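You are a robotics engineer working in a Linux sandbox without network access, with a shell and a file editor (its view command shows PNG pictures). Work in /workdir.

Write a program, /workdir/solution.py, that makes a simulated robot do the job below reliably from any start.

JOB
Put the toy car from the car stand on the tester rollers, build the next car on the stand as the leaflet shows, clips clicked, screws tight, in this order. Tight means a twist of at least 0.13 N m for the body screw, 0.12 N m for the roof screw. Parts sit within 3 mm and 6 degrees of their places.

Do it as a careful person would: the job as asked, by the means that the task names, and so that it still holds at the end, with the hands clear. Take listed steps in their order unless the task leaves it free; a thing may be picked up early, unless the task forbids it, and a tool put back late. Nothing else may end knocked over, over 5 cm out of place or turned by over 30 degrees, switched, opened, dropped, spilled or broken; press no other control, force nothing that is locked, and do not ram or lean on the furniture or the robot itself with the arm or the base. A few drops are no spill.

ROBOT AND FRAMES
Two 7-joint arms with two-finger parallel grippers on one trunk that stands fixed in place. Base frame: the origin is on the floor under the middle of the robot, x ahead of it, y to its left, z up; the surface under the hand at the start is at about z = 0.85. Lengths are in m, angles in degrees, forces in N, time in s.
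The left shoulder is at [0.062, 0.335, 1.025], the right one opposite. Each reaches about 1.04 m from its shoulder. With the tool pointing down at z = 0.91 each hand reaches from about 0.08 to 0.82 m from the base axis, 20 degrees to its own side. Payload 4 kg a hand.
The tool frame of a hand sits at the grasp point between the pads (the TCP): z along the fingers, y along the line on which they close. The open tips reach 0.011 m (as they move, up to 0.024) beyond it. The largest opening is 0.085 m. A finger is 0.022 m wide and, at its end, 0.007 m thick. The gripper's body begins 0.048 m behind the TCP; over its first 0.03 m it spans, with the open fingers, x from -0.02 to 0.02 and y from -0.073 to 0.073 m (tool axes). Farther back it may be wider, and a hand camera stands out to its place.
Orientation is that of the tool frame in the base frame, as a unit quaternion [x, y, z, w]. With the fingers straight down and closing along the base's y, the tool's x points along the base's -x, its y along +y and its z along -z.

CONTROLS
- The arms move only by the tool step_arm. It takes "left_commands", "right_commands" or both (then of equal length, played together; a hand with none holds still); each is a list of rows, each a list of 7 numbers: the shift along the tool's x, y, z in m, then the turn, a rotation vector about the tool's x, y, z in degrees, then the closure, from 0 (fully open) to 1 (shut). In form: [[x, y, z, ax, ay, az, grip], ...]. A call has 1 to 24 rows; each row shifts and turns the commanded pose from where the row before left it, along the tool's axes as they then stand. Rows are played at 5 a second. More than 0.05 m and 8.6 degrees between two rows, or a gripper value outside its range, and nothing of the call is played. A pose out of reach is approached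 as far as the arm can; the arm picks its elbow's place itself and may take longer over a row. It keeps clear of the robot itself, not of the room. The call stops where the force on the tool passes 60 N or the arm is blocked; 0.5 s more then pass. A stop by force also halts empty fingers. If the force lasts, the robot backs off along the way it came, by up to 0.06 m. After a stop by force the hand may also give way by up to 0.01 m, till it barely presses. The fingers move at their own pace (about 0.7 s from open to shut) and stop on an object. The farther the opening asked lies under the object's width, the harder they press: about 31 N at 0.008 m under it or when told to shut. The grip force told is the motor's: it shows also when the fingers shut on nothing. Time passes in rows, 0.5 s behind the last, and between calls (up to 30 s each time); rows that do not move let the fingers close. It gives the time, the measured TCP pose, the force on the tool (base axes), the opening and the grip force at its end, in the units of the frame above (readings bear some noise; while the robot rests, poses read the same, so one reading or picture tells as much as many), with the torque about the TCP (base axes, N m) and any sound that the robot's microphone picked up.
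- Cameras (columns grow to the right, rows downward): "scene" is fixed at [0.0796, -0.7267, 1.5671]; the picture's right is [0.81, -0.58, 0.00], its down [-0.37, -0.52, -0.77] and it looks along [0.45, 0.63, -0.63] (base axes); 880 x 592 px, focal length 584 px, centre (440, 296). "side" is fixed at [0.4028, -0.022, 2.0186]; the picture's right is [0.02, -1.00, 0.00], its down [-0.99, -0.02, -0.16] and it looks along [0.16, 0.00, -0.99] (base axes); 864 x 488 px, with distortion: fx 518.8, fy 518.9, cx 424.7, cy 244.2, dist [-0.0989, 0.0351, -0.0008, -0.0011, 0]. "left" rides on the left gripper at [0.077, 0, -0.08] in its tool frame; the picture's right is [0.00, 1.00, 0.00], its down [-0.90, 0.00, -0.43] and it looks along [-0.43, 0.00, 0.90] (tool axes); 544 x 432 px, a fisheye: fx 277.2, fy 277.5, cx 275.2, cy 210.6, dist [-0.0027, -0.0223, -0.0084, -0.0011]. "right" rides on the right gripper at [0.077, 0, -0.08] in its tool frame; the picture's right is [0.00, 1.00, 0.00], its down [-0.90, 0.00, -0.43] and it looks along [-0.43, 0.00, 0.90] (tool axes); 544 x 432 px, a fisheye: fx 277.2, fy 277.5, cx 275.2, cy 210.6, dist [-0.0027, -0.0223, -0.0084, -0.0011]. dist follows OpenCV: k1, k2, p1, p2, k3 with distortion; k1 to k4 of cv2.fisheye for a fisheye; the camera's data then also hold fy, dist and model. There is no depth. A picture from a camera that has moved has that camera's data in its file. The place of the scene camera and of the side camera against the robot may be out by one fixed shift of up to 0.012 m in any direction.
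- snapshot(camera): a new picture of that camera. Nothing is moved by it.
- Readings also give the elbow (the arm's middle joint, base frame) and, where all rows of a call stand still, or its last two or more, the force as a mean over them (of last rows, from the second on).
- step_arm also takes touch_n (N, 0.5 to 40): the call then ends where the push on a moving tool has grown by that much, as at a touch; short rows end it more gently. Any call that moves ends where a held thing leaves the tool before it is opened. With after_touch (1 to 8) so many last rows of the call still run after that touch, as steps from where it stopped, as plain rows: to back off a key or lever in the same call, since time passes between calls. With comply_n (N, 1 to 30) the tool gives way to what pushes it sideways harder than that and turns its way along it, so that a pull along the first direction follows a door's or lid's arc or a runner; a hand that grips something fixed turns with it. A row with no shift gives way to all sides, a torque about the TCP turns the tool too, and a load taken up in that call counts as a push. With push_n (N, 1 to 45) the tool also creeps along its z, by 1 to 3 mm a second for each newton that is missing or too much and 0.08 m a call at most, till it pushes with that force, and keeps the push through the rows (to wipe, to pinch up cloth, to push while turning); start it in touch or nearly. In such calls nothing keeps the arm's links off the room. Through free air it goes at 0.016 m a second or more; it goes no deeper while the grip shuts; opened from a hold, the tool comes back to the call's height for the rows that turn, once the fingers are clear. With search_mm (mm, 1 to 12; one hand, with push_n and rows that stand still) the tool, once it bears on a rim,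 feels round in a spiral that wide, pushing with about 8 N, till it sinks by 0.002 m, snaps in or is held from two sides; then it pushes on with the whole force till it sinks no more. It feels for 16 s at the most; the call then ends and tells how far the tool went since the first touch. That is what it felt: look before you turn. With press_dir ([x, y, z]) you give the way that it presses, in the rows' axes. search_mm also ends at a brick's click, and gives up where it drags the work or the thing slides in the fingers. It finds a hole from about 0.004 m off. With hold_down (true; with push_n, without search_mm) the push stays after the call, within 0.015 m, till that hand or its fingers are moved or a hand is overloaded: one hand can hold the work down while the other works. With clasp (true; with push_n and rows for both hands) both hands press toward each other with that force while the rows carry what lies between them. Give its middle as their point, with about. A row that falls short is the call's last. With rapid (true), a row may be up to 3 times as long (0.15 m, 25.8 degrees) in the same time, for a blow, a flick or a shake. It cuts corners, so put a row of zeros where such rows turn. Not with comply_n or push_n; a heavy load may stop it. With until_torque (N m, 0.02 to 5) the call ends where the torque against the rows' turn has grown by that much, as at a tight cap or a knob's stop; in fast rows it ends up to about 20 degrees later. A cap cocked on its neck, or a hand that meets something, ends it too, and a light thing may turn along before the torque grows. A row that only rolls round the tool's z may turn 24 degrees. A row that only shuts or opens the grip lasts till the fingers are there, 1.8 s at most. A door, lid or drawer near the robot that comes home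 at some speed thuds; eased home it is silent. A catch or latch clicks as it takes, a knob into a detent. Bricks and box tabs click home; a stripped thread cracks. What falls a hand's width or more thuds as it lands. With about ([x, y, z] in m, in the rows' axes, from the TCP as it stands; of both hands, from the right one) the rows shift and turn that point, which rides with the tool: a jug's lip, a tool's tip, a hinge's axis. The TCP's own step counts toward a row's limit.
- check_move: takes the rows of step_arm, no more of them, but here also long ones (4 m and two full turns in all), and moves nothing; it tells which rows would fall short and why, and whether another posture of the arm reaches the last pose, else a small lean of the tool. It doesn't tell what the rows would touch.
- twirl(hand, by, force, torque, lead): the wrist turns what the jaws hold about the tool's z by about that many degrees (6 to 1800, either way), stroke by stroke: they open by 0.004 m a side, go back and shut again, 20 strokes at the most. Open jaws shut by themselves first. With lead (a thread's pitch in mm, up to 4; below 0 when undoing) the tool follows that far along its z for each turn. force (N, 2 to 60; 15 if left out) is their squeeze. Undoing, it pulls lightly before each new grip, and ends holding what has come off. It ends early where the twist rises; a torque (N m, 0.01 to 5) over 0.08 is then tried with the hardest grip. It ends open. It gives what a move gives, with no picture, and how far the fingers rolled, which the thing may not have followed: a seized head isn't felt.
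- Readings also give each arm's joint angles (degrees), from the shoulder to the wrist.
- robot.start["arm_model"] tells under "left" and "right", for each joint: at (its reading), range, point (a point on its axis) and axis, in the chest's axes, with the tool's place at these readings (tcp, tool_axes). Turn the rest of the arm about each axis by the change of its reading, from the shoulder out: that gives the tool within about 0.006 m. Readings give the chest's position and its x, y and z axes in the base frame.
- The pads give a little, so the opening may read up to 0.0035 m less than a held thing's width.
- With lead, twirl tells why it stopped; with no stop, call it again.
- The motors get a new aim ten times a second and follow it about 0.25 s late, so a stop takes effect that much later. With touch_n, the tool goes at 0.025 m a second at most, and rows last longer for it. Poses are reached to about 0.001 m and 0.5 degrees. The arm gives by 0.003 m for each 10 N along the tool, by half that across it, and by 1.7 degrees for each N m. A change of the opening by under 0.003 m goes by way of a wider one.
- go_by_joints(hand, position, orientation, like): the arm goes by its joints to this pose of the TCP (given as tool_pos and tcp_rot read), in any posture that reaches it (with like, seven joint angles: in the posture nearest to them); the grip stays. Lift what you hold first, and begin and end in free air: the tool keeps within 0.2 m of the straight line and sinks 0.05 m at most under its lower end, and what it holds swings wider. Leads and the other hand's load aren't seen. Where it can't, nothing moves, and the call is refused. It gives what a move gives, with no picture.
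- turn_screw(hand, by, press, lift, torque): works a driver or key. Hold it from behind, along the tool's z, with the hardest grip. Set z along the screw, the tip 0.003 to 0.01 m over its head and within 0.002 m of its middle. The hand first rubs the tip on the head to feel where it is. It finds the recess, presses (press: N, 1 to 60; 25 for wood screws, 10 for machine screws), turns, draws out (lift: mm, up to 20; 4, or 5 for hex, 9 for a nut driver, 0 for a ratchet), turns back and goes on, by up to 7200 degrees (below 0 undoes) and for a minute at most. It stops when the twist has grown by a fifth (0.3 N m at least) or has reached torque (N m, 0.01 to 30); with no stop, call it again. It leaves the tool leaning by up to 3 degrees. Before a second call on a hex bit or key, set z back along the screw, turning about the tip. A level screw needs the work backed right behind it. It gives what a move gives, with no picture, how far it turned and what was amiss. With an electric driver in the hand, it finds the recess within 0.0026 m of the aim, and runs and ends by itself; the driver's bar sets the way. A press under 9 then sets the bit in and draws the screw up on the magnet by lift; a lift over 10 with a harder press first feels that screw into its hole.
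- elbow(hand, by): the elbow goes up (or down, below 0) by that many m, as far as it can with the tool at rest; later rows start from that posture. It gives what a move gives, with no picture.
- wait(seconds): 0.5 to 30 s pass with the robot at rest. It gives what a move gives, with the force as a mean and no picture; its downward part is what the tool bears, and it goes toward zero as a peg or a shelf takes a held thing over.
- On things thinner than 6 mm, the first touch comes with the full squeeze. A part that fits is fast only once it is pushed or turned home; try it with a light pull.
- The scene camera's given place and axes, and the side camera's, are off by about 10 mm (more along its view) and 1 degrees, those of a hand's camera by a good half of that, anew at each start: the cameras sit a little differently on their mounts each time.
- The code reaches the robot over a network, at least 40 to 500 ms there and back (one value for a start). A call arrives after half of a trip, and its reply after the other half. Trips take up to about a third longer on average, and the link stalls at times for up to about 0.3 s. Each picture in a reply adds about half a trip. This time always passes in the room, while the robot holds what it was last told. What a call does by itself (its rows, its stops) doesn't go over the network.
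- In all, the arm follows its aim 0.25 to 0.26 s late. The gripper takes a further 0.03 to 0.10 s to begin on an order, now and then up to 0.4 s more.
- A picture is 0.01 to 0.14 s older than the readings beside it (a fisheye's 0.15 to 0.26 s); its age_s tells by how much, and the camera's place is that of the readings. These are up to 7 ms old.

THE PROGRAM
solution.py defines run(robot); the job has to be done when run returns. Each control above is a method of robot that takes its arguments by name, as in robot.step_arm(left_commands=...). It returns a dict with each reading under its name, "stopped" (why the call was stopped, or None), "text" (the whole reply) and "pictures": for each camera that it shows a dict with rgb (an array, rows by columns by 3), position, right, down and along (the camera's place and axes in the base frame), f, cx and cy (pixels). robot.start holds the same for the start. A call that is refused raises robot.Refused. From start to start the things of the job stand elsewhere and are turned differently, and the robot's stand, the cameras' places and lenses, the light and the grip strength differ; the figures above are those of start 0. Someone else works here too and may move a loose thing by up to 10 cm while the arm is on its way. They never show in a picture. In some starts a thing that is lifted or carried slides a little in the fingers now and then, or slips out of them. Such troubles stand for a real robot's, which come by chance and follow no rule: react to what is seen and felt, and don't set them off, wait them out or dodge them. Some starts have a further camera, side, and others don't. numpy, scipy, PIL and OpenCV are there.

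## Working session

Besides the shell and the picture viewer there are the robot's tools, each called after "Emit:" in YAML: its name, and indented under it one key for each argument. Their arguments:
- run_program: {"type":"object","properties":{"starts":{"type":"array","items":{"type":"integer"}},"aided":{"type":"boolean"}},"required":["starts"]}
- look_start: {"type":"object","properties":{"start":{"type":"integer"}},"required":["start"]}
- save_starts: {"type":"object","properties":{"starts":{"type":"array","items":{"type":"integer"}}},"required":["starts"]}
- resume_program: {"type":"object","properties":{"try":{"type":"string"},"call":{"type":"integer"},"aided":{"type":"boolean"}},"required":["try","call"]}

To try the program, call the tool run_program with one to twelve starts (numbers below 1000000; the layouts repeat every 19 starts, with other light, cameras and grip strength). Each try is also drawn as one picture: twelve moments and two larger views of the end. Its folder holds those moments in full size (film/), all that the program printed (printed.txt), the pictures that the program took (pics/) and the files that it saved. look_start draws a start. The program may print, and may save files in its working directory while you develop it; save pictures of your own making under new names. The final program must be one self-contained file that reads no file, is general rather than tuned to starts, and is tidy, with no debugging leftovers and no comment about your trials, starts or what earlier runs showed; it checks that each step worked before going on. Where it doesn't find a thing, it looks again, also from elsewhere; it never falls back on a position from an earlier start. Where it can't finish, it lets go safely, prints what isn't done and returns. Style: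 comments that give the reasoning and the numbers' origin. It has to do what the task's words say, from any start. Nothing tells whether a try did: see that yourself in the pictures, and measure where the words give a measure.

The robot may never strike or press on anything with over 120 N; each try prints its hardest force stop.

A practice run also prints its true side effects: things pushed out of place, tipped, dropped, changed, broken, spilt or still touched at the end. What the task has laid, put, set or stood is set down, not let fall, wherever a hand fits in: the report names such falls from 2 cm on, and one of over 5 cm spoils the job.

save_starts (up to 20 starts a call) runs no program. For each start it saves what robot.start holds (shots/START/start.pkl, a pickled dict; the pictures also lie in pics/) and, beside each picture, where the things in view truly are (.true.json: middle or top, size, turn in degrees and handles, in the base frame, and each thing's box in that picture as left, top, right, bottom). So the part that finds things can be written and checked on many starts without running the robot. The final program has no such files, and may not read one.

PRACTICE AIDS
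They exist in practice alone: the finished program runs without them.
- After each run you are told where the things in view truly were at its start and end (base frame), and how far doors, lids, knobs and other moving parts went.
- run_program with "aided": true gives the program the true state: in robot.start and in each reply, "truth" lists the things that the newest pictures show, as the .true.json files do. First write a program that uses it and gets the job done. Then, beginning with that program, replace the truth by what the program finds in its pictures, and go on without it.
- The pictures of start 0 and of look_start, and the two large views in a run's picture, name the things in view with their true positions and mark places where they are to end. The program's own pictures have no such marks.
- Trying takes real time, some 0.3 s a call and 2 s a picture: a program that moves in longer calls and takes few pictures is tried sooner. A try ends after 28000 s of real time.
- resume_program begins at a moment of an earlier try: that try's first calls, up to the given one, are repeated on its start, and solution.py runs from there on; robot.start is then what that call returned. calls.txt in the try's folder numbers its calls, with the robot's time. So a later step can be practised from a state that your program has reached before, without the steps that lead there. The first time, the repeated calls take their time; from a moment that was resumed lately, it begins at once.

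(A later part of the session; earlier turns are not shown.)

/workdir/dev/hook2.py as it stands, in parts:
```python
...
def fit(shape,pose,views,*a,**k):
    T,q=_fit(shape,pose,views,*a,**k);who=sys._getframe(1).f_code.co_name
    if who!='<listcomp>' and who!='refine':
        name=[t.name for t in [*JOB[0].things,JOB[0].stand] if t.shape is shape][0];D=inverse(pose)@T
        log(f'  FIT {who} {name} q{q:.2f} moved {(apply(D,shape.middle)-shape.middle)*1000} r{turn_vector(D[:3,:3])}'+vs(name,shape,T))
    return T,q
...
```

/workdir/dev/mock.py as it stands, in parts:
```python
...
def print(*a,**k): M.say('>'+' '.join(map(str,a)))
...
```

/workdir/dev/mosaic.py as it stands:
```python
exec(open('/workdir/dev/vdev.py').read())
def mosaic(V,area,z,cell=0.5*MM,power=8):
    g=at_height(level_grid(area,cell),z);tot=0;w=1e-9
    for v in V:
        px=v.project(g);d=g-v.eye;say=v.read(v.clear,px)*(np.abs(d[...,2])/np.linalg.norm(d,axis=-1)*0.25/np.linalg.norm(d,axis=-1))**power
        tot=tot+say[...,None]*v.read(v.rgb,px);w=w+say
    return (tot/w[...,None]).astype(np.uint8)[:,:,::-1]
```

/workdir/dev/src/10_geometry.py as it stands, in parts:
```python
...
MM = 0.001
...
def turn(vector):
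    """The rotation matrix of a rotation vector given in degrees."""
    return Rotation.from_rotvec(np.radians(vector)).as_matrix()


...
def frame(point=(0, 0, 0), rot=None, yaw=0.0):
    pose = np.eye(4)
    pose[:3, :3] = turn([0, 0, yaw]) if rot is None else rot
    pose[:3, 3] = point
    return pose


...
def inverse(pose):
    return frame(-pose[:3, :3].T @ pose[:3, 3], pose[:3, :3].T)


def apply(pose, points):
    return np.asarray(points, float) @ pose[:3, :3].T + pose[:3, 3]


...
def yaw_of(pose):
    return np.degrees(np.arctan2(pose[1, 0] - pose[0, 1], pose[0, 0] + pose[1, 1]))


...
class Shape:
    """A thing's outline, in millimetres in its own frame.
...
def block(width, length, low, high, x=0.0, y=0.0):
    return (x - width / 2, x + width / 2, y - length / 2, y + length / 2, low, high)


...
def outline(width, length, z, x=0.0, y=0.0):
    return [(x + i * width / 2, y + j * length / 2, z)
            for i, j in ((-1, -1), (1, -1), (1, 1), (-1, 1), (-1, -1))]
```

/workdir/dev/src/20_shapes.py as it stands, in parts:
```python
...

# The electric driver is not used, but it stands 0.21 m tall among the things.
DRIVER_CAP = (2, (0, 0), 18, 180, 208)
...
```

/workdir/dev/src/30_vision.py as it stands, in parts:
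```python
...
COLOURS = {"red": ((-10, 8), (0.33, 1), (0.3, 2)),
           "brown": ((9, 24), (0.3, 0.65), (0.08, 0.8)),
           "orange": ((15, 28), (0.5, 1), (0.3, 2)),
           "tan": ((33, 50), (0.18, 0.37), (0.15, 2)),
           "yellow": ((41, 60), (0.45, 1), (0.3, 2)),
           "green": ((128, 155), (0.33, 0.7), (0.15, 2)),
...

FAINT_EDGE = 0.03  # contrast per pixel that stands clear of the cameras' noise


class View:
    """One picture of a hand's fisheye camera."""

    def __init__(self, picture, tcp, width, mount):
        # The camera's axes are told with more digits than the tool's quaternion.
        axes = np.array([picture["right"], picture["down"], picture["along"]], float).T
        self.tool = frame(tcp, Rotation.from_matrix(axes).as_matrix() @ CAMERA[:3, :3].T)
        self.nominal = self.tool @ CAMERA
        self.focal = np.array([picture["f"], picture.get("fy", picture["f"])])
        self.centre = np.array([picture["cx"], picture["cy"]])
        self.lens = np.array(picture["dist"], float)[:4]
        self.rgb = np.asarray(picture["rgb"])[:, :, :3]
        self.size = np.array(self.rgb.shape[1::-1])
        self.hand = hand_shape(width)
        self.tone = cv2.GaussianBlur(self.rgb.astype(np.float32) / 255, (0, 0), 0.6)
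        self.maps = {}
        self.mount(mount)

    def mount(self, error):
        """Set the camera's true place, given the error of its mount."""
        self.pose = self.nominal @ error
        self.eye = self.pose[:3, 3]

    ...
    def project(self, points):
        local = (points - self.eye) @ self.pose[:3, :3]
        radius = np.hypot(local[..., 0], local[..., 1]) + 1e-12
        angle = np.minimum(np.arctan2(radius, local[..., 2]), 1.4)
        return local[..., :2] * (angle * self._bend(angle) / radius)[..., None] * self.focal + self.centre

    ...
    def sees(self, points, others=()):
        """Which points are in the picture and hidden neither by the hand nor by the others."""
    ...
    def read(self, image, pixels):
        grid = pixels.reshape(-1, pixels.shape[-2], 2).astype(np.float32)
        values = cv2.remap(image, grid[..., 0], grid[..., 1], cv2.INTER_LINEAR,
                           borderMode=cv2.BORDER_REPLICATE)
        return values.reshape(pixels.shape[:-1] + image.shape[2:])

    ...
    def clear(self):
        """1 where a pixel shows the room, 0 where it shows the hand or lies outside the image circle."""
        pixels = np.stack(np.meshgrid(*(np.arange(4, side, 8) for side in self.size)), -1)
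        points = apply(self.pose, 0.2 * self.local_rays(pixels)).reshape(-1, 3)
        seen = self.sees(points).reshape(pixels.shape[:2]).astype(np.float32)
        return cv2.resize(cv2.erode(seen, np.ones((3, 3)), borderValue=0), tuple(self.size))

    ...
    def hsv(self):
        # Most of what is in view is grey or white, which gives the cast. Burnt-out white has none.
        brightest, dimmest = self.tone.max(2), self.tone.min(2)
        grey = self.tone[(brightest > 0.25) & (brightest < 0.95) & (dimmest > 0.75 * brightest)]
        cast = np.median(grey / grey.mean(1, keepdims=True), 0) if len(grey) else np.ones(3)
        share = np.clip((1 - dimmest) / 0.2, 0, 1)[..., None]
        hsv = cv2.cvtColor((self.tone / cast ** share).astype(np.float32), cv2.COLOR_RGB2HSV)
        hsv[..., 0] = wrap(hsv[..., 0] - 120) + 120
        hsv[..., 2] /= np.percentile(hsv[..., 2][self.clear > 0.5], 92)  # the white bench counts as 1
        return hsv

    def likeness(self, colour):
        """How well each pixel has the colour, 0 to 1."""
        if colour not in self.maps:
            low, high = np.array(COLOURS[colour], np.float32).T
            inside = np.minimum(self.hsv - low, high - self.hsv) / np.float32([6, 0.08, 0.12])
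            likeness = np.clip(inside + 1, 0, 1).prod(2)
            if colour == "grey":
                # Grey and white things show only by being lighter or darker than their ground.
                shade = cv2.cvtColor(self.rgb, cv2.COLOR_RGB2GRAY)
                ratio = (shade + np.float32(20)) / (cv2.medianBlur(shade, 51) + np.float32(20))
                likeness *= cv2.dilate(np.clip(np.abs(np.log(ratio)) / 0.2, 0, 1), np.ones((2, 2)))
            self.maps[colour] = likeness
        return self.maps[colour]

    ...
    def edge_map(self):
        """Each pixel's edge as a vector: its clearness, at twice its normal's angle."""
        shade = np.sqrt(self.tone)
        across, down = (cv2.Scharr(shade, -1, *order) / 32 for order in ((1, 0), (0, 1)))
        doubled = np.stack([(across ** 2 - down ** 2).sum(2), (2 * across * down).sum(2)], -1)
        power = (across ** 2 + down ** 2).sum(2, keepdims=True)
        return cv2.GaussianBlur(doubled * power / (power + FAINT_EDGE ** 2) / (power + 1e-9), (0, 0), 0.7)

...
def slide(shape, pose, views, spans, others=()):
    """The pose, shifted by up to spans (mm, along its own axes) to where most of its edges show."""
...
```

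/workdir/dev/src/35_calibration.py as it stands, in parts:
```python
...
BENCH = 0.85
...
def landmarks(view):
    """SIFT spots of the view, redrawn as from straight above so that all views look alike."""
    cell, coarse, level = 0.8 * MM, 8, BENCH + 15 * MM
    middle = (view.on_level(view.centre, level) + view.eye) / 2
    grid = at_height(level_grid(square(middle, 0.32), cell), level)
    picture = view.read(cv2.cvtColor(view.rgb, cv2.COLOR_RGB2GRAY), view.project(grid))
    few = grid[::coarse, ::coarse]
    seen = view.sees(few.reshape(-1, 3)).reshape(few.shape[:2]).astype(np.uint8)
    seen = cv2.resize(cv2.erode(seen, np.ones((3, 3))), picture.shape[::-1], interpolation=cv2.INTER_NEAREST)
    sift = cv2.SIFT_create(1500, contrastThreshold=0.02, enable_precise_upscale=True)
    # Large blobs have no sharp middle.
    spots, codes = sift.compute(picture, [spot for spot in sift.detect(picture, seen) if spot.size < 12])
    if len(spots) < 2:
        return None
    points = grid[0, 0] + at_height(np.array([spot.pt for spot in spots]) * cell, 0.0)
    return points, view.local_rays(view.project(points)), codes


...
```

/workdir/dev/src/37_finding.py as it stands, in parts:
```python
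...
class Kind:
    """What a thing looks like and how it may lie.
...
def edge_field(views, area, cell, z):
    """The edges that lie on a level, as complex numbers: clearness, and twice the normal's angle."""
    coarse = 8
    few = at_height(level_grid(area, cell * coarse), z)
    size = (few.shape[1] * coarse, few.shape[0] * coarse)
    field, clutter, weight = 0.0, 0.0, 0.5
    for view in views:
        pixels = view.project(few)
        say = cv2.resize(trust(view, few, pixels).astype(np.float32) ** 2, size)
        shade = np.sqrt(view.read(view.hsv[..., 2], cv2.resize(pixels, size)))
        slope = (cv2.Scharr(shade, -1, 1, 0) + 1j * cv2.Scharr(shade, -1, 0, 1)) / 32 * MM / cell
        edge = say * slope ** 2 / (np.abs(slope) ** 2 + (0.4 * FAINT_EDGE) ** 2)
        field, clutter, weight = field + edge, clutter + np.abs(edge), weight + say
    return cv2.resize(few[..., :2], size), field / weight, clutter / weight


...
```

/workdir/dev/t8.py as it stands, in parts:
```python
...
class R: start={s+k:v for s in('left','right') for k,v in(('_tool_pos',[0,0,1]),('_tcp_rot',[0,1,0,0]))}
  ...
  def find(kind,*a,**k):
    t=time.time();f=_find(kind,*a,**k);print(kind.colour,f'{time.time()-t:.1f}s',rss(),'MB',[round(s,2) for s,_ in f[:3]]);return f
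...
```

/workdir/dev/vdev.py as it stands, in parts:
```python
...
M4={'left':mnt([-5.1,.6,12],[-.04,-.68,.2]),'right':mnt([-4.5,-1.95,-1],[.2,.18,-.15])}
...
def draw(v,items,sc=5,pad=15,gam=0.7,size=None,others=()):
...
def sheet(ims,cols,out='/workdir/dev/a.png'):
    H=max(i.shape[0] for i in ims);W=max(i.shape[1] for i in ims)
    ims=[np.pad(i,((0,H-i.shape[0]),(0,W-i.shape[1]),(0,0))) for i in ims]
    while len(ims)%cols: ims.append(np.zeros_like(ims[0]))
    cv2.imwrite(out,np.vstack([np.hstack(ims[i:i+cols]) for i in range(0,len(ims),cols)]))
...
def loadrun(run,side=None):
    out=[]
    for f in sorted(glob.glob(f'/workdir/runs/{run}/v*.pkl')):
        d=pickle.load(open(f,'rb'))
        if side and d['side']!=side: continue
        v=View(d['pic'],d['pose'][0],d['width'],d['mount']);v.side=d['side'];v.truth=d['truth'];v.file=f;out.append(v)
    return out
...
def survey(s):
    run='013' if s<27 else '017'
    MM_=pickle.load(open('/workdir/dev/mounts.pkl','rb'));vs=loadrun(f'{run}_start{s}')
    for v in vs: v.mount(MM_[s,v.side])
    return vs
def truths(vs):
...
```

View /workdir/dev/a.png

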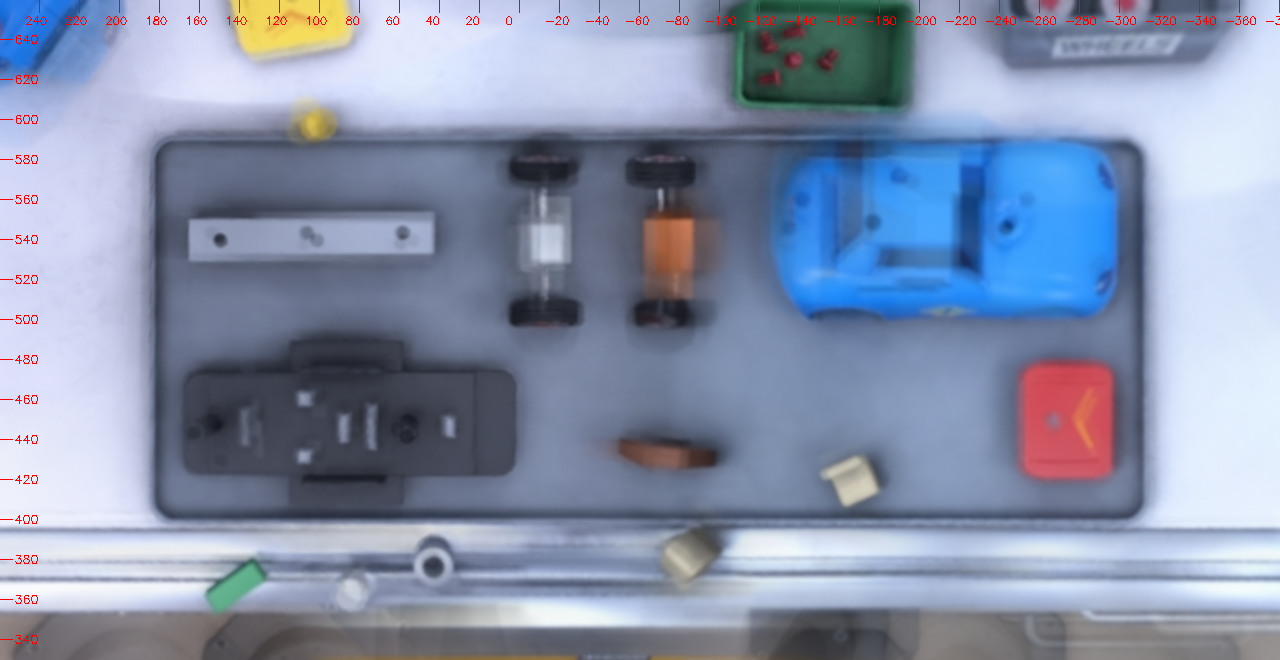

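```bash
cd /workdir; python3 - <<'E'
exec(open('/workdir/dev/mosaic.py').read())
def run_views(run):
    V=loadrun(run);ms={}
    for v in V[22:]: ms.setdefault(v.side,inverse(v.nominal)@v.pose)
    for v in V: v.mount(ms[v.side])
    return V
V=run_views('019_start42')
late=[v for v in V if int(v.file[-8:-4])>260]
area=(0.29,0.51,-0.38,0.15)
ims=[]
for z in (0.864,0.869):
    im=mosaic(late,area,z,0.4*MM,6)
    im=np.ascontiguousarray(im.transpose(1,0,2)[::-1,::-1]);H,W=im.shape[:2]
    for x in np.arange(300,510,20):
        r=int(H-1-(x-290)*2.5);cv2.line(im,(0,r),(12,r),(0,0,255),1);cv2.putText(im,str(x),(14,r+4),0,.4,(0,0,255),1)
    for y in np.arange(-380,150,20):
        c=int(W-1-(y+380)*2.5);cv2.line(im,(c,0),(c,12),(0,0,255),1);cv2.putText(im,str(y),(c-14,24),0,.36,(0,0,255),1)
    ims.append(im)
sheet(ims,1)
E
```

```text
(no output)
```

View /workdir/dev/a.png

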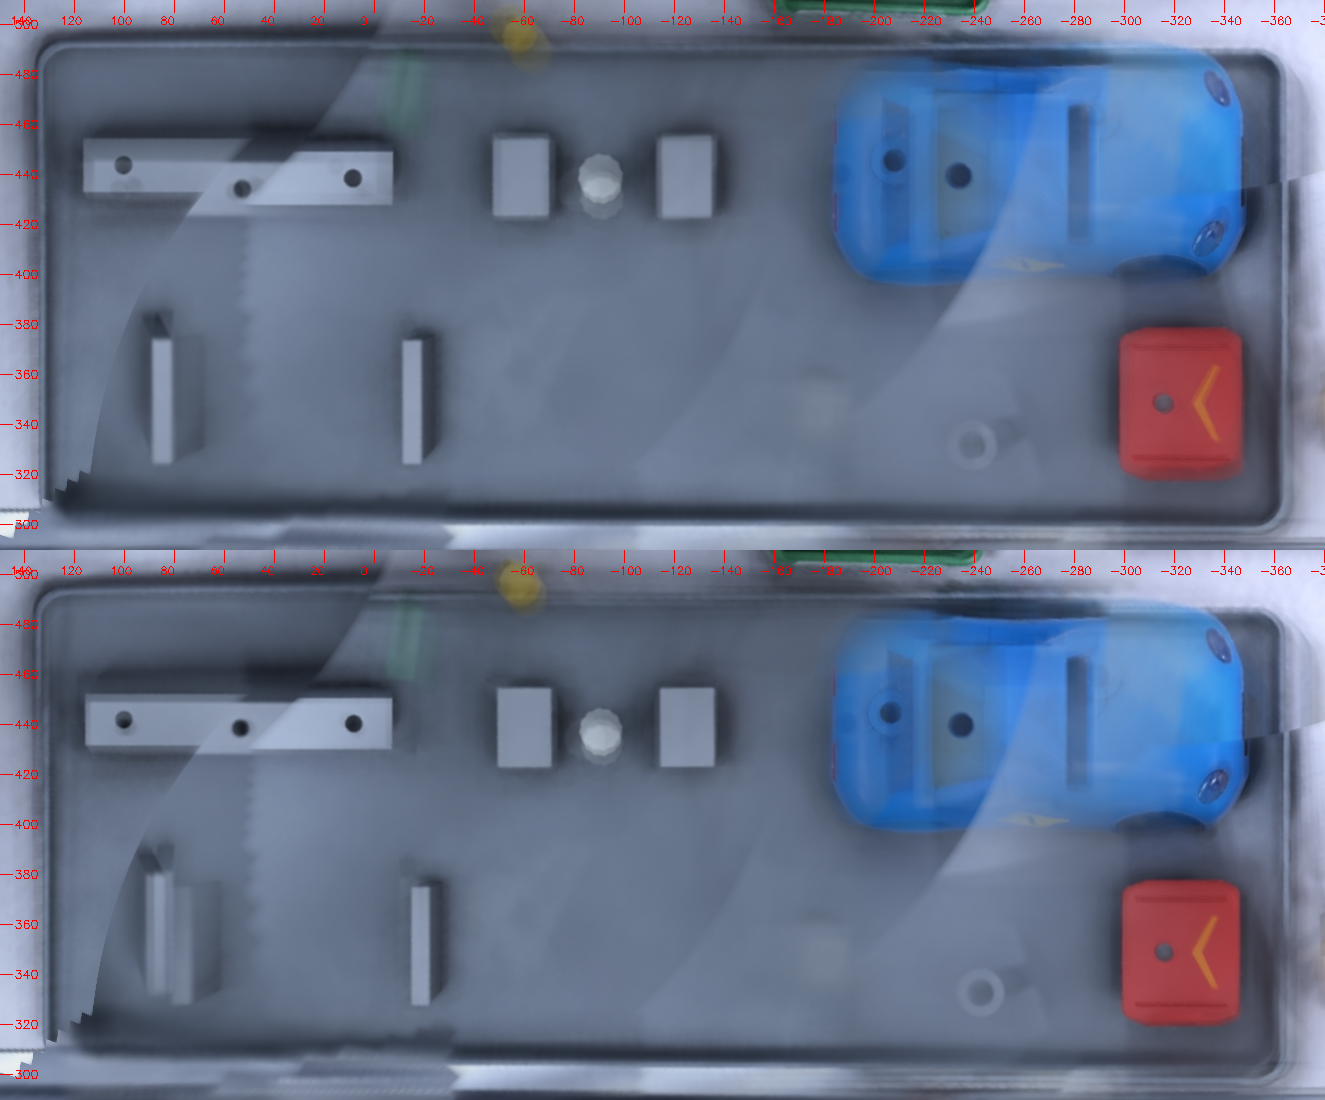

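```bash
cd /workdir; sed -n '/== rear body screw/,/== straighten/p' runs/019_start42/log.txt | grep "until_torque\|twirl\|==" | sed 's/(left hand): the torque grew by the amount asked; the commanded pose is now the measured one//; s/F \[[^]]*\]//' | cut -c1-230; grep -h -A1 "FIT check_place" runs/019_start4[247]/log.txt | grep -v "^--" | paste - - | awk '{print $3,$4,$5,$6,$NF}' | tr '\n' ';'
```

```text
== rear body screw at #491 1388s real 3650
#554 1548s l  {'until_torque': 0.08} [624.5 297.1 957.4] y-78.6 [ 0.2 -0.1]  Tz 0.01 w 20.0 0.0 
#555 1556s l  {'until_torque': 0.08} [624.4 296.7 957.3] y-78.7 [ 0.  -0.3]  Tz 0.0 w 20.0 0.0 
#556 1565s l  {'until_torque': 0.08} [624.5 296.7 957.8] y-78.7 [0.1 0.1]  Tz 0.0 w 20.0 0.1 
#557 1573s l  {'until_torque': 0.08} [624.1 297.1 957.8] y-78.7 [-0.1 -0.1]  Tz 0.01 w 20.0 0.0 
#558 1581s l  {'until_torque': 0.08} [624.2 296.4 957.8] y-78.7 [0.2 0. ]  Tz -0.02 w 20.0 0.1 
#559 1590s l  {'until_torque': 0.08} [624.  296.7 958. ] y-78.8 [0.1 0.1]  Tz -0.02 w 20.0 0.1 
#560 1598s l  {'until_torque': 0.08} [624.5 297.2 957.7] y-78.6 [-0.2  0.1]  Tz 0.02 w 20.0 0.2 
#561 1606s l  {'until_torque': 0.08} [624.6 296.6 958.6] y-78.6 [-0.2  0.1]  Tz 0.0 w 20.0 0.1 
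#562 1614s l  {'until_torque': 0.08} [624.3 296.4 957.6] y-78.6 [-0.1 -0.2]  Tz 0.0 w 20.0 0.1 
#563 1623s l  {'until_torque': 0.08} [623.9 296.9 957.5] y-78.7 [-0.   0.2]  Tz -0.01 w 20.0 0.0 
#564 1631s l  {'until_torque': 0.08} [624.1 296.6 957.9] y-78.7 [0.2 0. ]  Tz 0.0 w 20.0 0.1 
#565 1637s l  {'until_torque': 0.08} [623.7 297.  957.9] y-120.8 [-0.   0.3]  Tz -0.02 w 15.0 9.4 stopped in row 16 
#568 1654s l twirl {'by': 90, 'force': 15, 'torque': 0.17, 'lead': 1} [625.2 295.7 957.4] y-105.8 [ 0.3 -0. ]  Tz 0.0 w 22.3 0.0 fingers rolled: 11.0 strokes: 2 stopped: the twist at the wrist rose to the torque asked for
== roof at #571 1658s real 4707
== roof screw at #596 1724s real 4934
#625 1809s l  {'until_torque': 0.08} [604.5 262.1 973.6] y-53.4 [-0.1  0.2]  Tz -0.05 w 20.0 0.1 
#626 1816s l  {'until_torque': 0.08} [604.4 262.3 973.1] y-53.5 [ 0.3 -0.2]  Tz 0.04 w 20.0 0.1 
#627 1823s l  {'until_torque': 0.08} [604.2 262.4 973.3] y-53.2 [0.2 0.1]  Tz -0.01 w 20.0 0.1 
#628 1830s l  {'until_torque': 0.08} [604.4 261.8 973.7] y-53.5 [0.2 0.2]  Tz 0.0 w 20.0 0.0 
#629 1837s l  {'until_torque': 0.08} [604.6 262.2 973.7] y-53.4 [ 0.2 -0.1]  Tz 0.03 w 20.0 0.0 
#630 1844s l  {'until_torque': 0.08} [604.2 262.  973.7] y-53.7 [ 0.1 -0.2]  Tz -0.01 w 20.0 0.1 
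#631 1851s l  {'until_torque': 0.08} [604.4 261.9 973.3] y-53.4 [ 0.2 -0.2]  Tz -0.04 w 20.0 0.0 
#632 1858s l  {'until_torque': 0.08} [604.9 262.4 974.1] y-53.7 [ 0.2 -0.1]  Tz -0.01 w 20.0 0.0 
#633 1865s l  {'until_torque': 0.08} [603.8 262.2 973.7] y-53.6 [ 0.1 -0.1]  Tz -0.01 w 20.0 0.0 
#634 1871s l  {'until_torque': 0.08} [604.1 261.8 973.8] y-53.5 [0.2 0.1]  Tz -0.04 w 20.0 0.2 
#635 1878s l  {'until_torque': 0.08} [604.1 262.1 973.5] y-53.4 [-0.  -0.3]  Tz 0.03 w 20.0 0.1 
#636 1885s l  {'until_torque': 0.08} [603.5 262.2 973.9] y-53.6 [ 0.1 -0.1]  Tz 0.03 w 20.0 0.0 
#637 1892s l  {'until_torque': 0.08} [603.8 261.9 974. ] y-53.7 [ 0.2 -0.1]  Tz -0.02 w 20.0 0.0 
#638 1896s l  {'until_torque': 0.08} [604.3 261.7 973.8] y163.7 [ 0.1 -0. ]  Tz -0.02 w 14.3 12.1 stopped in row 8 
#641 1914s l twirl {'by': 144, 'force': 15, 'torque': 0.17, 'lead': 1} [604.7 260.2 973.6] y-72.4 [0.  0.3]  Tz -0.02 w 22.2 0.1 fingers rolled: 12.0 strokes: 2 stopped: the twist at the wrist rose to the torque asked for
== straighten at #644 [0.9 0.2 0.5] y-1.6 t3.1
old car q0.37 moved 0.42;chassis q0.60 moved [ 0.81;motor axle q0.62 moved 0.88;front axle q0.58 moved 0.82;horn q0.78 moved [ 0.86;ballast ring q0.83 moved 0.75;left seat q0.75 moved 0.86;left seat q0.77 moved 0.79;dashboard q0.61 moved [ 0.62;body q0.62 moved [ 0.73;front body screw q0.90 0.89;front body screw q0.87 0.89;roof q0.81 moved [0.2 0.85;front body screw q0.90 0.90;old car q0.39 moved 0.39;chassis q0.59 moved [ 0.81;motor axle q0.63 moved 0.88;front axle q0.58 moved 0.83;horn q0.78 moved [ 0.85;old car q0.34 moved 0.40;chassis q0.59 moved [ 0.81;motor axle q0.64 moved 0.89;front axle q0.55 moved 0.80;horn q0.81 moved [ 0.85;ballast ring q0.85 moved 0.75;left seat q0.73 moved 0.86;left seat q0.74 moved 0.76;
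```

```bash
cd /workdir
python3 - <<'E'
import re
p='/workdir/dev/src/30_vision.py';s=open(p).read()
s=s.replace('''FAINT_EDGE = 0.03  # contrast per pixel that stands clear of the cameras' noise

''','''FAINT_EDGE = 0.03  # contrast per pixel that stands clear of the cameras' noise


def packed(image, dtype):
    """A map of values up to 1 as integers: a survey keeps some hundreds of maps."""
    return np.round(image * np.iinfo(dtype).max).astype(dtype)


def unpacked(image):
    return image / np.float32(np.iinfo(image.dtype).max)

''')
s=s.replace("self.tone = cv2.GaussianBlur(self.rgb.astype(np.float32) / 255, (0, 0), 0.6)","self.tone = cv2.GaussianBlur(packed(unpacked(self.rgb), np.uint16), (0, 0), 0.6)")
s=s.replace("self.rgb = np.asarray(picture[\"rgb\"])[:, :, :3]","self.rgb = np.array(picture[\"rgb\"], np.uint8)[:, :, :3]")
s=s.replace("return values.reshape(pixels.shape[:-1] + image.shape[2:])","return unpacked(values).reshape(pixels.shape[:-1] + image.shape[2:])")
s=s.replace('''        seen = self.sees(points).reshape(pixels.shape[:2]).astype(np.float32)
''','''        seen = packed(self.sees(points).reshape(pixels.shape[:2]), np.uint8)
''')
s=s.replace('''        brightest, dimmest = self.tone.max(2), self.tone.min(2)
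        grey = self.tone[(brightest''','''        tone = unpacked(self.tone)
        brightest, dimmest = tone.max(2), tone.min(2)
        grey = tone[(brightest''')
s=s.replace("cv2.cvtColor((self.tone / cast ** share)","cv2.cvtColor((tone / cast ** share)")
s=s.replace('''[self.clear > 0.5], 92)  # the white bench counts as 1
        return hsv
''','''[self.clear > 127], 92)  # the white bench counts as 1
        return hsv.astype(np.float16)

    @functools.cached_property
    def shade(self):
        """Brightness, scaled so that edges in dark and light places count alike."""
        return packed(np.sqrt(np.minimum(self.hsv[..., 2] / np.float32(4), 1), dtype=np.float32), np.uint16)
''')
s=s.replace("self.maps[colour] = likeness","self.maps[colour] = packed(likeness, np.uint8)")
s=s.replace("shade = np.sqrt(self.tone)\n","shade = np.sqrt(unpacked(self.tone))\n")
s=s.replace("return cv2.GaussianBlur(doubled * power / (power + FAINT_EDGE ** 2) / (power + 1e-9), (0, 0), 0.7)","clearness = power / (power + FAINT_EDGE ** 2)\n        return packed(cv2.GaussianBlur(clearness * doubled / (power + 1e-9), (0, 0), 0.7), np.int16)")
open(p,'w').write(s)
p='/workdir/dev/src/35_calibration.py';s=open(p).read()
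s=s.replace("picture = view.read(cv2.cvtColor(view.rgb, cv2.COLOR_RGB2GRAY), view.project(grid))","picture = packed(view.read(cv2.cvtColor(view.rgb, cv2.COLOR_RGB2GRAY), view.project(grid)), np.uint8)")
open(p,'w').write(s)
p='/workdir/dev/src/37_finding.py';s=open(p).read()
s=s.replace("shade = np.sqrt(view.read(view.hsv[..., 2], cv2.resize(pixels, size)))","shade = 2 * view.read(view.shade, cv2.resize(pixels, size))")
open(p,'w').write(s)
E
sed -i 's/tot=tot+say\[...,None\]\*v.read(v.rgb,px)/tot=tot+say[...,None]*255*v.read(v.rgb,px)/' dev/mosaic.py; python3 dev/t8.py 019_start42
```

```text
base 91
cal 364 4.4s 305 MB
cal 707 6.0s 313 MB
teal 2.2s 313 MB [np.float64(0.52)]
orange 0.4s 313 MB [np.float64(0.37)]
blue 1.2s 313 MB [np.float64(0.54)]
orange 1.5s 313 MB [np.float64(0.63)]
green 1.6s 313 MB [np.float64(0.68), np.float64(0.41)]
tan 2.1s 313 MB [np.float64(0.55), np.float64(0.36)]
tan 1.8s 313 MB [np.float64(0.36)]
brown 1.5s 313 MB [np.float64(0.5)]
blue 0.4s 313 MB [np.float64(0.56)]
yellow 1.4s 313 MB [np.float64(0.8), np.float64(0.77)]
yellow 1.5s 313 MB [np.float64(0.77)]
red 1.3s 313 MB [np.float64(0.8)]
dark 6.7s 313 MB [np.float64(0.53)]
black 1.6s 313 MB [np.float64(0.54)]
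grey 4.9s 313 MB [np.float64(0.85)]
grey 5.2s 313 MB [np.float64(0.76)]
019_start42 35s 313
```

```bash
cd /workdir; python3 - <<'E'
exec(open('/workdir/dev/mosaic.py').read())
V=loadrun('019_start42');ms={}
for v in V[22:]: ms.setdefault(v.side,inverse(v.nominal)@v.pose)
for v in V: v.mount(ms[v.side])
TRAY=Shape(boxes=[block(22,122,4,20,45,169),*(block(32,22,4,19,44,y) for y in(55,-10)),*(block(50,8,4,14,-46,y) for y in(200,100)),block(30,24,4,20,-46,-208),
  *(block(3,476,0,12,x) for x in(-94,94)),*(block(172,3,0,12,0,y) for y in(-246,246))])
T=frame([.395,-.115,.85])
late=[v for v in V if int(v.file[-8:-4])>596 and v.eye[1]<0.1]
print([v.file[-8:-4] for v in late])
for v in V[:3]+late[:2]:
    p=apply(T,[[0,0,.004],[0,.05,.004],[-.02,-.06,.004]]);px=v.project(p)
    print([np.round(v.hsv[int(b),int(a)].astype(float),2) for a,b in px if 0<=a<544 and 0<=b<432])
sheet([draw(v,[(TRAY,T)],size=800) for v in late[:2]+[v for v in V if v.file[-8:-4] in('0443','0445','0446','0448')][:2]],2)
E
```

```text
['0599', '0602', '0604', '0610']
[array([204.  ,   0.08,   0.53]), array([209.75,   0.08,   0.46]), array([203.75,   0.1 ,   0.71])]
[]
[array([212.38,   0.09,   0.38]), array([198.5 ,   0.23,   0.09]), array([203.75,   0.07,   0.6 ])]
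[array([209.75,   0.11,   0.61]), array([199.88,   0.09,   0.77]), array([205.38,   0.1 ,   0.7 ])]
[array([202.5 ,   0.08,   0.73]), array([208.12,   0.09,   0.73]), array([203.62,   0.08,   0.77])]
```

View /workdir/dev/a.png

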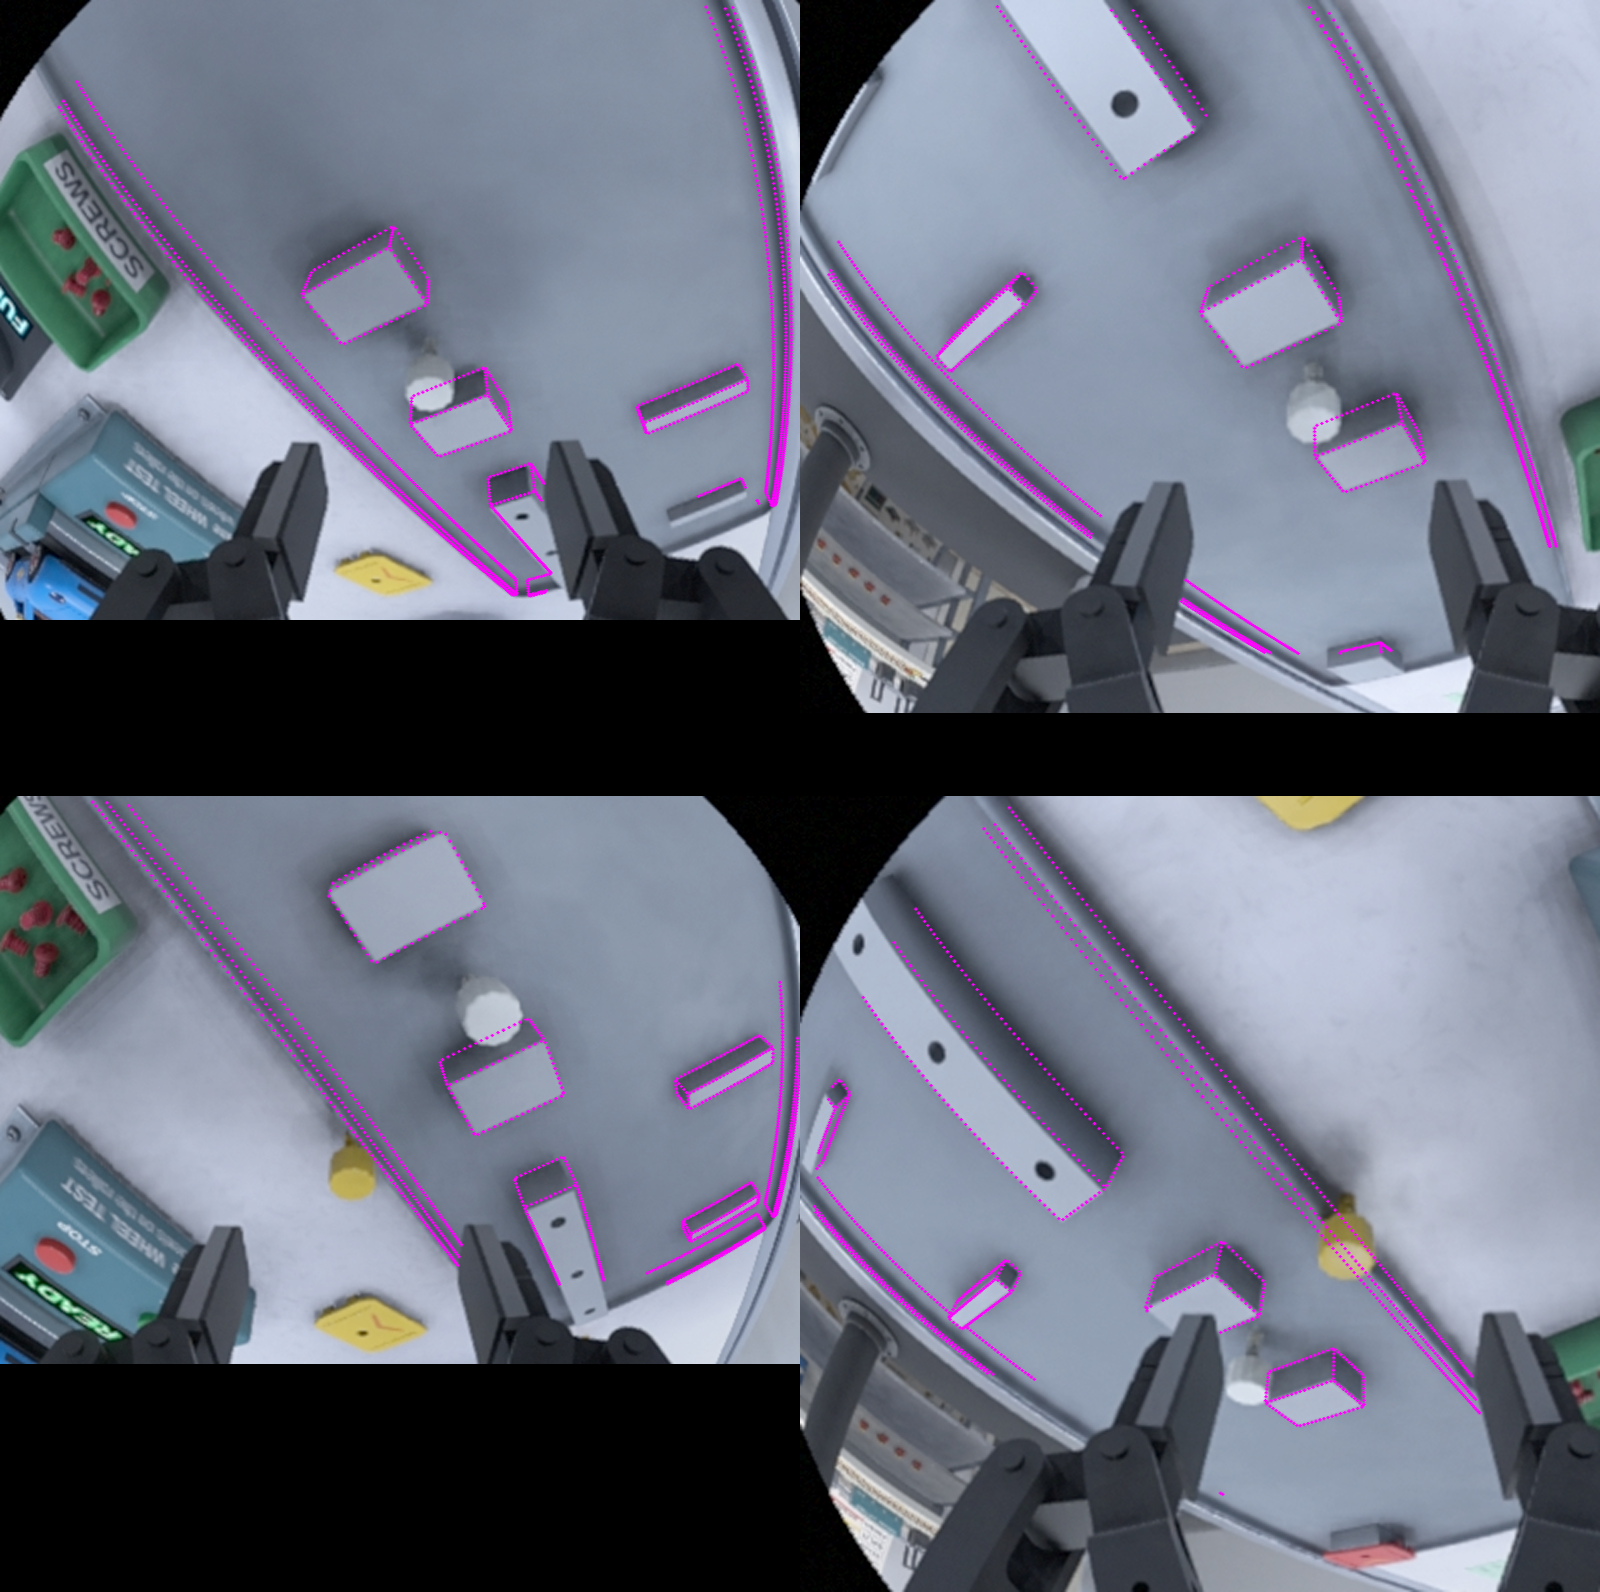

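```bash
cd /workdir; python3 - <<'E'
p='/workdir/dev/src/20_shapes.py';s=open(p).read()
s=s.replace('''# The electric driver is not used''','''# The parts' tray: a rim, a bar for screws, and rests for axles, chassis and roof.
TRAY_SIZE = (192, 496)
TRAY = Shape(boxes=[*(block(4, 488, 0, 12, x) for x in (-94, 94)), *(block(184, 4, 0, 12, 0, y) for y in (-246, 246)),
                    block(20, 122, 4, 20, 44.5, 169), *(block(32, 22, 4, 19, 44, y) for y in (55, -10)),
                    *(block(50, 8, 4, 14, -46, y) for y in (200, 100))],
             cores=[block(40, 36, 4, 20, -46, -208)])

# The electric driver is not used''')
open(p,'w').write(s)
E
cat > dev/t9.py <<'E'
exec(open('/workdir/dev/vdev.py').read())
import time
cv2.setNumThreads(1)
COLOURS['slate']=((-360,360),(0,0.2),(0.3,0.72))
K=Kind(TRAY,'slate',Shape(cores=[block(*TRAY_SIZE,0,4)]),(0,0))
for s in map(int,sys.argv[1:]):
    V=survey(s);tr=truths(V);c=tr['toy car'][0];t=time.time()
    f=find(K,V,(0.3,0.6,-0.3,0.05))
    print(s,f'{time.time()-t:.1f}s',[(round(float(q),2),np.round((T[:2,3]-c[:2,3])*1000+[192,357],1).tolist(),round(float(yaw_of(T)),1)) for q,T in f[:2]],flush=True)
E
(python3 dev/t9.py 19 20 21 22 23 24 25 26 27 > /tmp/a.txt &  python3 dev/t9.py 28 29 30 31 32 33 34 35 36 37 > /tmp/b.txt; wait); cat /tmp/a.txt /tmp/b.txt
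```

```text
19 7.7s [(0.2, [-25.2, 109.1], 179.9), (0.14, [-90.3, -43.8], -180.0)]
20 7.8s [(0.19, [-54.3, 1.1], 0.3), (0.14, [-90.9, -150.4], 179.5)]
21 17.7s [(0.18, [-41.1, 13.6], -19.9), (0.17, [98.6, -6.3], -145.1)]
22 8.1s [(0.29, [-25.0, -0.4], -0.0)]
23 16.0s [(0.2, [-5.3, 58.4], -179.4), (0.14, [12.4, -84.0], 39.9)]
24 16.2s [(0.16, [-47.0, 18.6], 155.1), (0.16, [91.4, -1.7], -144.9)]
25 8.9s [(0.27, [-7.9, -0.1], -0.1)]
26 14.5s [(0.17, [-12.7, 7.7], 4.8), (0.14, [-15.4, 155.0], -109.8)]
27 11.9s [(0.21, [-13.3, -4.0], 4.8), (0.19, [-51.3, 1.6], 0.0)]
28 8.4s [(0.22, [-24.3, 55.9], 0.2), (0.2, [-24.7, 151.4], 0.5)]
29 8.1s [(0.21, [-25.3, 68.1], -179.5), (0.15, [-89.9, -151.3], 180.0)]
30 13.6s [(0.21, [-32.9, -3.6], 0.3), (0.15, [146.5, 19.8], -85.5)]
31 8.6s [(0.19, [-5.9, -3.8], 4.7), (0.14, [-0.4, 128.6], -9.9)]
32 9.5s [(0.18, [-18.1, 7.2], -9.8), (0.13, [-89.9, -142.8], 179.6)]
33 7.3s [(0.28, [-23.9, -0.5], -0.0)]
34 12.1s [(0.16, [-22.0, 66.5], -170.2), (0.14, [128.2, -38.3], 90.0)]
35 12.3s [(0.29, [-0.4, 0.1], -0.4), (0.18, [-3.7, 106.3], -0.0)]
36 14.4s [(0.22, [-7.2, 65.0], 0.0), (0.14, [138.6, 27.5], 94.8)]
37 11.6s [(0.22, [-25.6, -50.3], 0.1), (0.21, [-6.9, 158.6], 0.0)]
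```

```bash
cd /workdir; cat > dev/t9.py <<'E'
exec(open('/workdir/dev/vdev.py').read())
import time
cv2.setNumThreads(1)
def find_tray(views, area):
    cell = 2.5 * MM
    grid, field, _ = edge_field(views, area, cell, BENCH + 10 * MM)
    rim = Shape(marks=[outline(*TRAY_SIZE, 0)])
    bins = (np.arange(-110, 112) - 0.5) * cell
    found = []
    for yaw in np.arange(-9, 10):
        points, tangents = (part @ turn([0, 0, yaw]).T for part in (rim.points, rim.tangents))
        doubled = -(tangents[:, 0] + 1j * tangents[:, 1]) ** 2 / len(points)
        response = sum(cv2.filter2D(part(field), -1, np.histogram2d(points[:, 1], points[:, 0], bins, weights=part(doubled))[0],
                                    borderType=cv2.BORDER_CONSTANT) for part in (np.real, np.imag))
        found.append((response.max(), frame([*grid.reshape(-1, 2)[response.argmax()], BENCH], yaw=yaw)))
    r,pose = max(found, key=first)
    out=[]
    for yaw in (0,180):
        P=pose@frame(yaw=yaw)
        P=slide(TRAY,P,views,(6,6,0))
        out.append(fit(TRAY,P,views,(3,3,.05,.05,.05,1),(3,2))[::-1])
    return r,pose,out
for s in map(int,sys.argv[1:]):
    V=survey(s);tr=truths(V);c=tr['toy car'][0];t=time.time()
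    r,pose,f=find_tray(V,(0.235,0.67,-0.56,0.45))
    print(s,f'{time.time()-t:.1f}s',[(round(float(q),2),np.round((T[:2,3]-c[:2,3])*1000+[192,357],1).tolist(),round(float(yaw_of(T)),1)) for q,T in [(r,pose),*f]],flush=True)
E
(python3 dev/t9.py 19 20 21 22 23 24 25 26 27 > /tmp/a.txt &  python3 dev/t9.py 28 29 30 31 32 33 34 35 36 37 > /tmp/b.txt; wait); cat /tmp/a.txt /tmp/b.txt
```

```text
19 3.3s [(0.61, [-1.2, -1.2], 0.0), (0.41, [1.2, -0.4], -0.1), (0.31, [1.2, 1.8], 180.0)]
20 3.1s [(0.6, [1.3, 1.3], -1.0), (0.44, [-0.4, 0.2], -0.8), (0.33, [1.0, -0.1], 179.0)]
21 2.7s [(0.63, [-1.2, 1.3], 0.0), (0.46, [1.2, 0.4], -0.0), (0.36, [1.3, 1.6], 180.0)]
22 3.6s [(0.56, [6.3, -1.2], 0.0), (0.44, [1.1, -0.1], -0.1), (0.33, [1.2, -1.1], 179.9)]
23 3.5s [(0.64, [-1.2, 1.3], 0.0), (0.4, [1.5, 0.7], 0.1), (0.34, [1.9, 2.9], 180.0)]
24 2.8s [(0.63, [1.3, -1.2], -1.0), (0.42, [-0.4, 0.1], -0.8), (0.35, [1.1, 0.2], 179.1)]
25 2.8s [(0.58, [3.8, -1.2], 1.0), (0.39, [3.4, -1.1], 0.7), (0.34, [-0.8, -0.1], -179.2)]
26 2.4s [(0.57, [1.3, 1.3], -1.0), (0.44, [-0.2, -0.0], -0.8), (0.32, [1.1, 2.8], 179.0)]
27 2.9s [(0.58, [3.8, -1.2], 1.0), (0.38, [3.6, -0.1], 0.8), (0.33, [0.5, 0.1], -179.1)]
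28 3.5s [(0.54, [1.3, 1.3], 0.0), (0.42, [1.3, -0.0], -0.1), (0.33, [2.6, 3.4], -179.9)]
29 3.4s [(0.63, [-1.2, -1.2], 0.0), (0.44, [1.1, 0.1], -0.0), (0.35, [1.1, 0.3], -180.0)]
30 3.6s [(0.52, [1.3, 1.3], -1.0), (0.41, [-0.6, -0.3], -0.8), (0.31, [2.5, 1.0], 179.1)]
31 3.0s [(0.58, [3.8, 1.3], 1.0), (0.42, [3.5, -0.1], 0.7), (0.34, [2.1, 2.8], -179.1)]
32 3.7s [(0.6, [-1.2, -1.2], 0.0), (0.41, [1.4, 0.1], -0.0), (0.33, [1.5, 0.3], -180.0)]
33 3.1s [(0.56, [-1.2, -1.2], 0.0), (0.46, [1.1, 0.3], -0.1), (0.35, [1.1, 0.7], 179.9)]
34 2.9s [(0.57, [1.3, -1.2], 0.0), (0.44, [1.3, -0.1], 0.0), (0.36, [2.8, -0.2], -180.0)]
35 3.5s [(0.57, [-1.2, -1.2], 0.0), (0.4, [1.7, -0.2], 0.1), (0.32, [1.9, 1.7], -179.9)]
36 3.1s [(0.6, [-1.2, 1.3], 0.0), (0.42, [1.8, 0.6], 0.1), (0.34, [2.0, 2.5], -179.9)]
37 3.2s [(0.59, [1.3, -1.2], -1.0), (0.45, [-0.3, 0.1], -0.7), (0.33, [1.3, 1.8], 179.1)]
```

```bash
cd /workdir; python3 - <<'E'
p='/workdir/dev/src/37_finding.py';s=open(p).read()
s+='''

def find_tray(views, area):
    """The tray's pose, or None. It is grey on grey and full of things, but its long rim shows."""
    cell = 2.5 * MM
    grid, field, _ = edge_field(views, area, cell, BENCH + TRAY_RIM * MM)
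    on_rim = np.abs(TRAY.points[:, 2] - TRAY_RIM * MM) < 1e-6
    bins = (np.arange(-110, 112) - 0.5) * cell
    rough = []
    for yaw in np.arange(-12, 13):  # it lies along the bench's front
        points, tangents = (part[on_rim] @ turn([0, 0, yaw]).T for part in (TRAY.points, TRAY.tangents))
        doubled = -(tangents[:, 0] + 1j * tangents[:, 1]) ** 2
        kernels = [np.histogram2d(points[:, 1], points[:, 0], bins, weights=part(doubled))[0] for part in (np.real, np.imag)]
        response = sum(cv2.filter2D(part, -1, kernel, borderType=cv2.BORDER_CONSTANT)
                       for part, kernel in zip((field.real, field.imag), kernels))
        rough.append((response.max(), frame([*grid.reshape(-1, 2)[response.argmax()], BENCH], yaw=yaw)))
    starts = [slide(TRAY, pose @ frame(yaw=yaw), views, (4.5, 4.5, 0))
              for _, pose in sorted(rough, key=first)[-3:] for yaw in (0, 180)]
    pose, quality = max((fit(TRAY, start, views, (3, 3, 0.05, 0.05, 0.05, 1), (3, 2)) for start in starts),
                        key=lambda fitted: fitted[1])
    return pose if quality > 0.25 else None
'''
open(p,'w').write(s)
p='/workdir/dev/src/20_shapes.py';s=open(p).read()
s=s.replace('''TRAY_SIZE = (192, 496)
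TRAY = Shape(boxes=[*(block(4, 488, 0, 12, x) for x in (-94, 94)), *(block(184, 4, 0, 12, 0, y) for y in (-246, 246)),
                    block(20, 122, 4, 20, 44.5, 169), *(block(32, 22, 4, 19, 44, y) for y in (55, -10)),
                    *(block(50, 8, 4, 14, -46, y) for y in (200, 100))],
             cores=[block(40, 36, 4, 20, -46, -208)])''','''TRAY_RIM = 12.0
TRAY = Shape(boxes=[*(block(4, 488, 0, TRAY_RIM, x) for x in (-94, 94)),
                    *(block(184, 4, 0, TRAY_RIM, 0, y) for y in (-246, 246)),
                    block(20, 122, 4, 20, 43.5, 169), *(block(32, 22, 4, 19, 43, y) for y in (55, -10)),
                    *(block(50, 8, 4, 14, -47, y) for y in (200, 100))],
             cores=[block(40, 36, 4, 20, -47, -208)])''')
open(p,'w').write(s)
E
cat > dev/t9.py <<'E'
exec(open('/workdir/dev/vdev.py').read())
import time
cv2.setNumThreads(1)
for s in map(int,sys.argv[1:]):
    V=survey(s);tr=truths(V);c=tr['toy car'][0];t=time.time()
    T=find_tray(V,(0.235,0.67,-0.56,0.45))
    print(s,f'{time.time()-t:.1f}s',np.round((T[:2,3]-c[:2,3])*1000+[191,357],1).tolist(),round(float(yaw_of(T)),1),end=' | ',flush=True)
E
(python3 dev/t9.py 19 20 21 22 23 24 25 26 27 > /tmp/a.txt &  python3 dev/t9.py 28 29 30 31 32 33 34 35 36 37 > /tmp/b.txt; wait); cat /tmp/a.txt /tmp/b.txt
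```

```text
19 6.8s [-1.4, 0.2] -0.9 | 20 6.7s [-1.0, 0.4] -0.9 | 21 6.7s [1.5, 0.1] 0.0 | 22 6.8s [-1.2, -0.3] -0.9 | 23 6.2s [0.5, 0.6] -0.1 | 24 5.3s [1.4, -0.3] -0.0 | 25 5.3s [0.2, -0.3] -0.1 | 26 5.9s [1.6, 0.1] -0.1 | 27 6.8s [-1.2, 0.4] -0.9 | 28 7.7s [1.5, -0.0] -0.0 | 29 7.5s [0.3, 0.1] -0.1 | 30 7.3s [1.3, 0.1] 0.1 | 31 7.5s [1.3, 0.0] -0.1 | 32 7.8s [1.3, 0.1] -0.0 | 33 7.4s [0.2, 0.2] -0.2 | 34 6.1s [1.0, -0.1] -0.1 | 35 6.3s [0.9, -0.2] -0.0 | 36 6.2s [1.3, 0.1] 0.1 | 37 7.3s [1.3, 0.1] -0.0 | 
```

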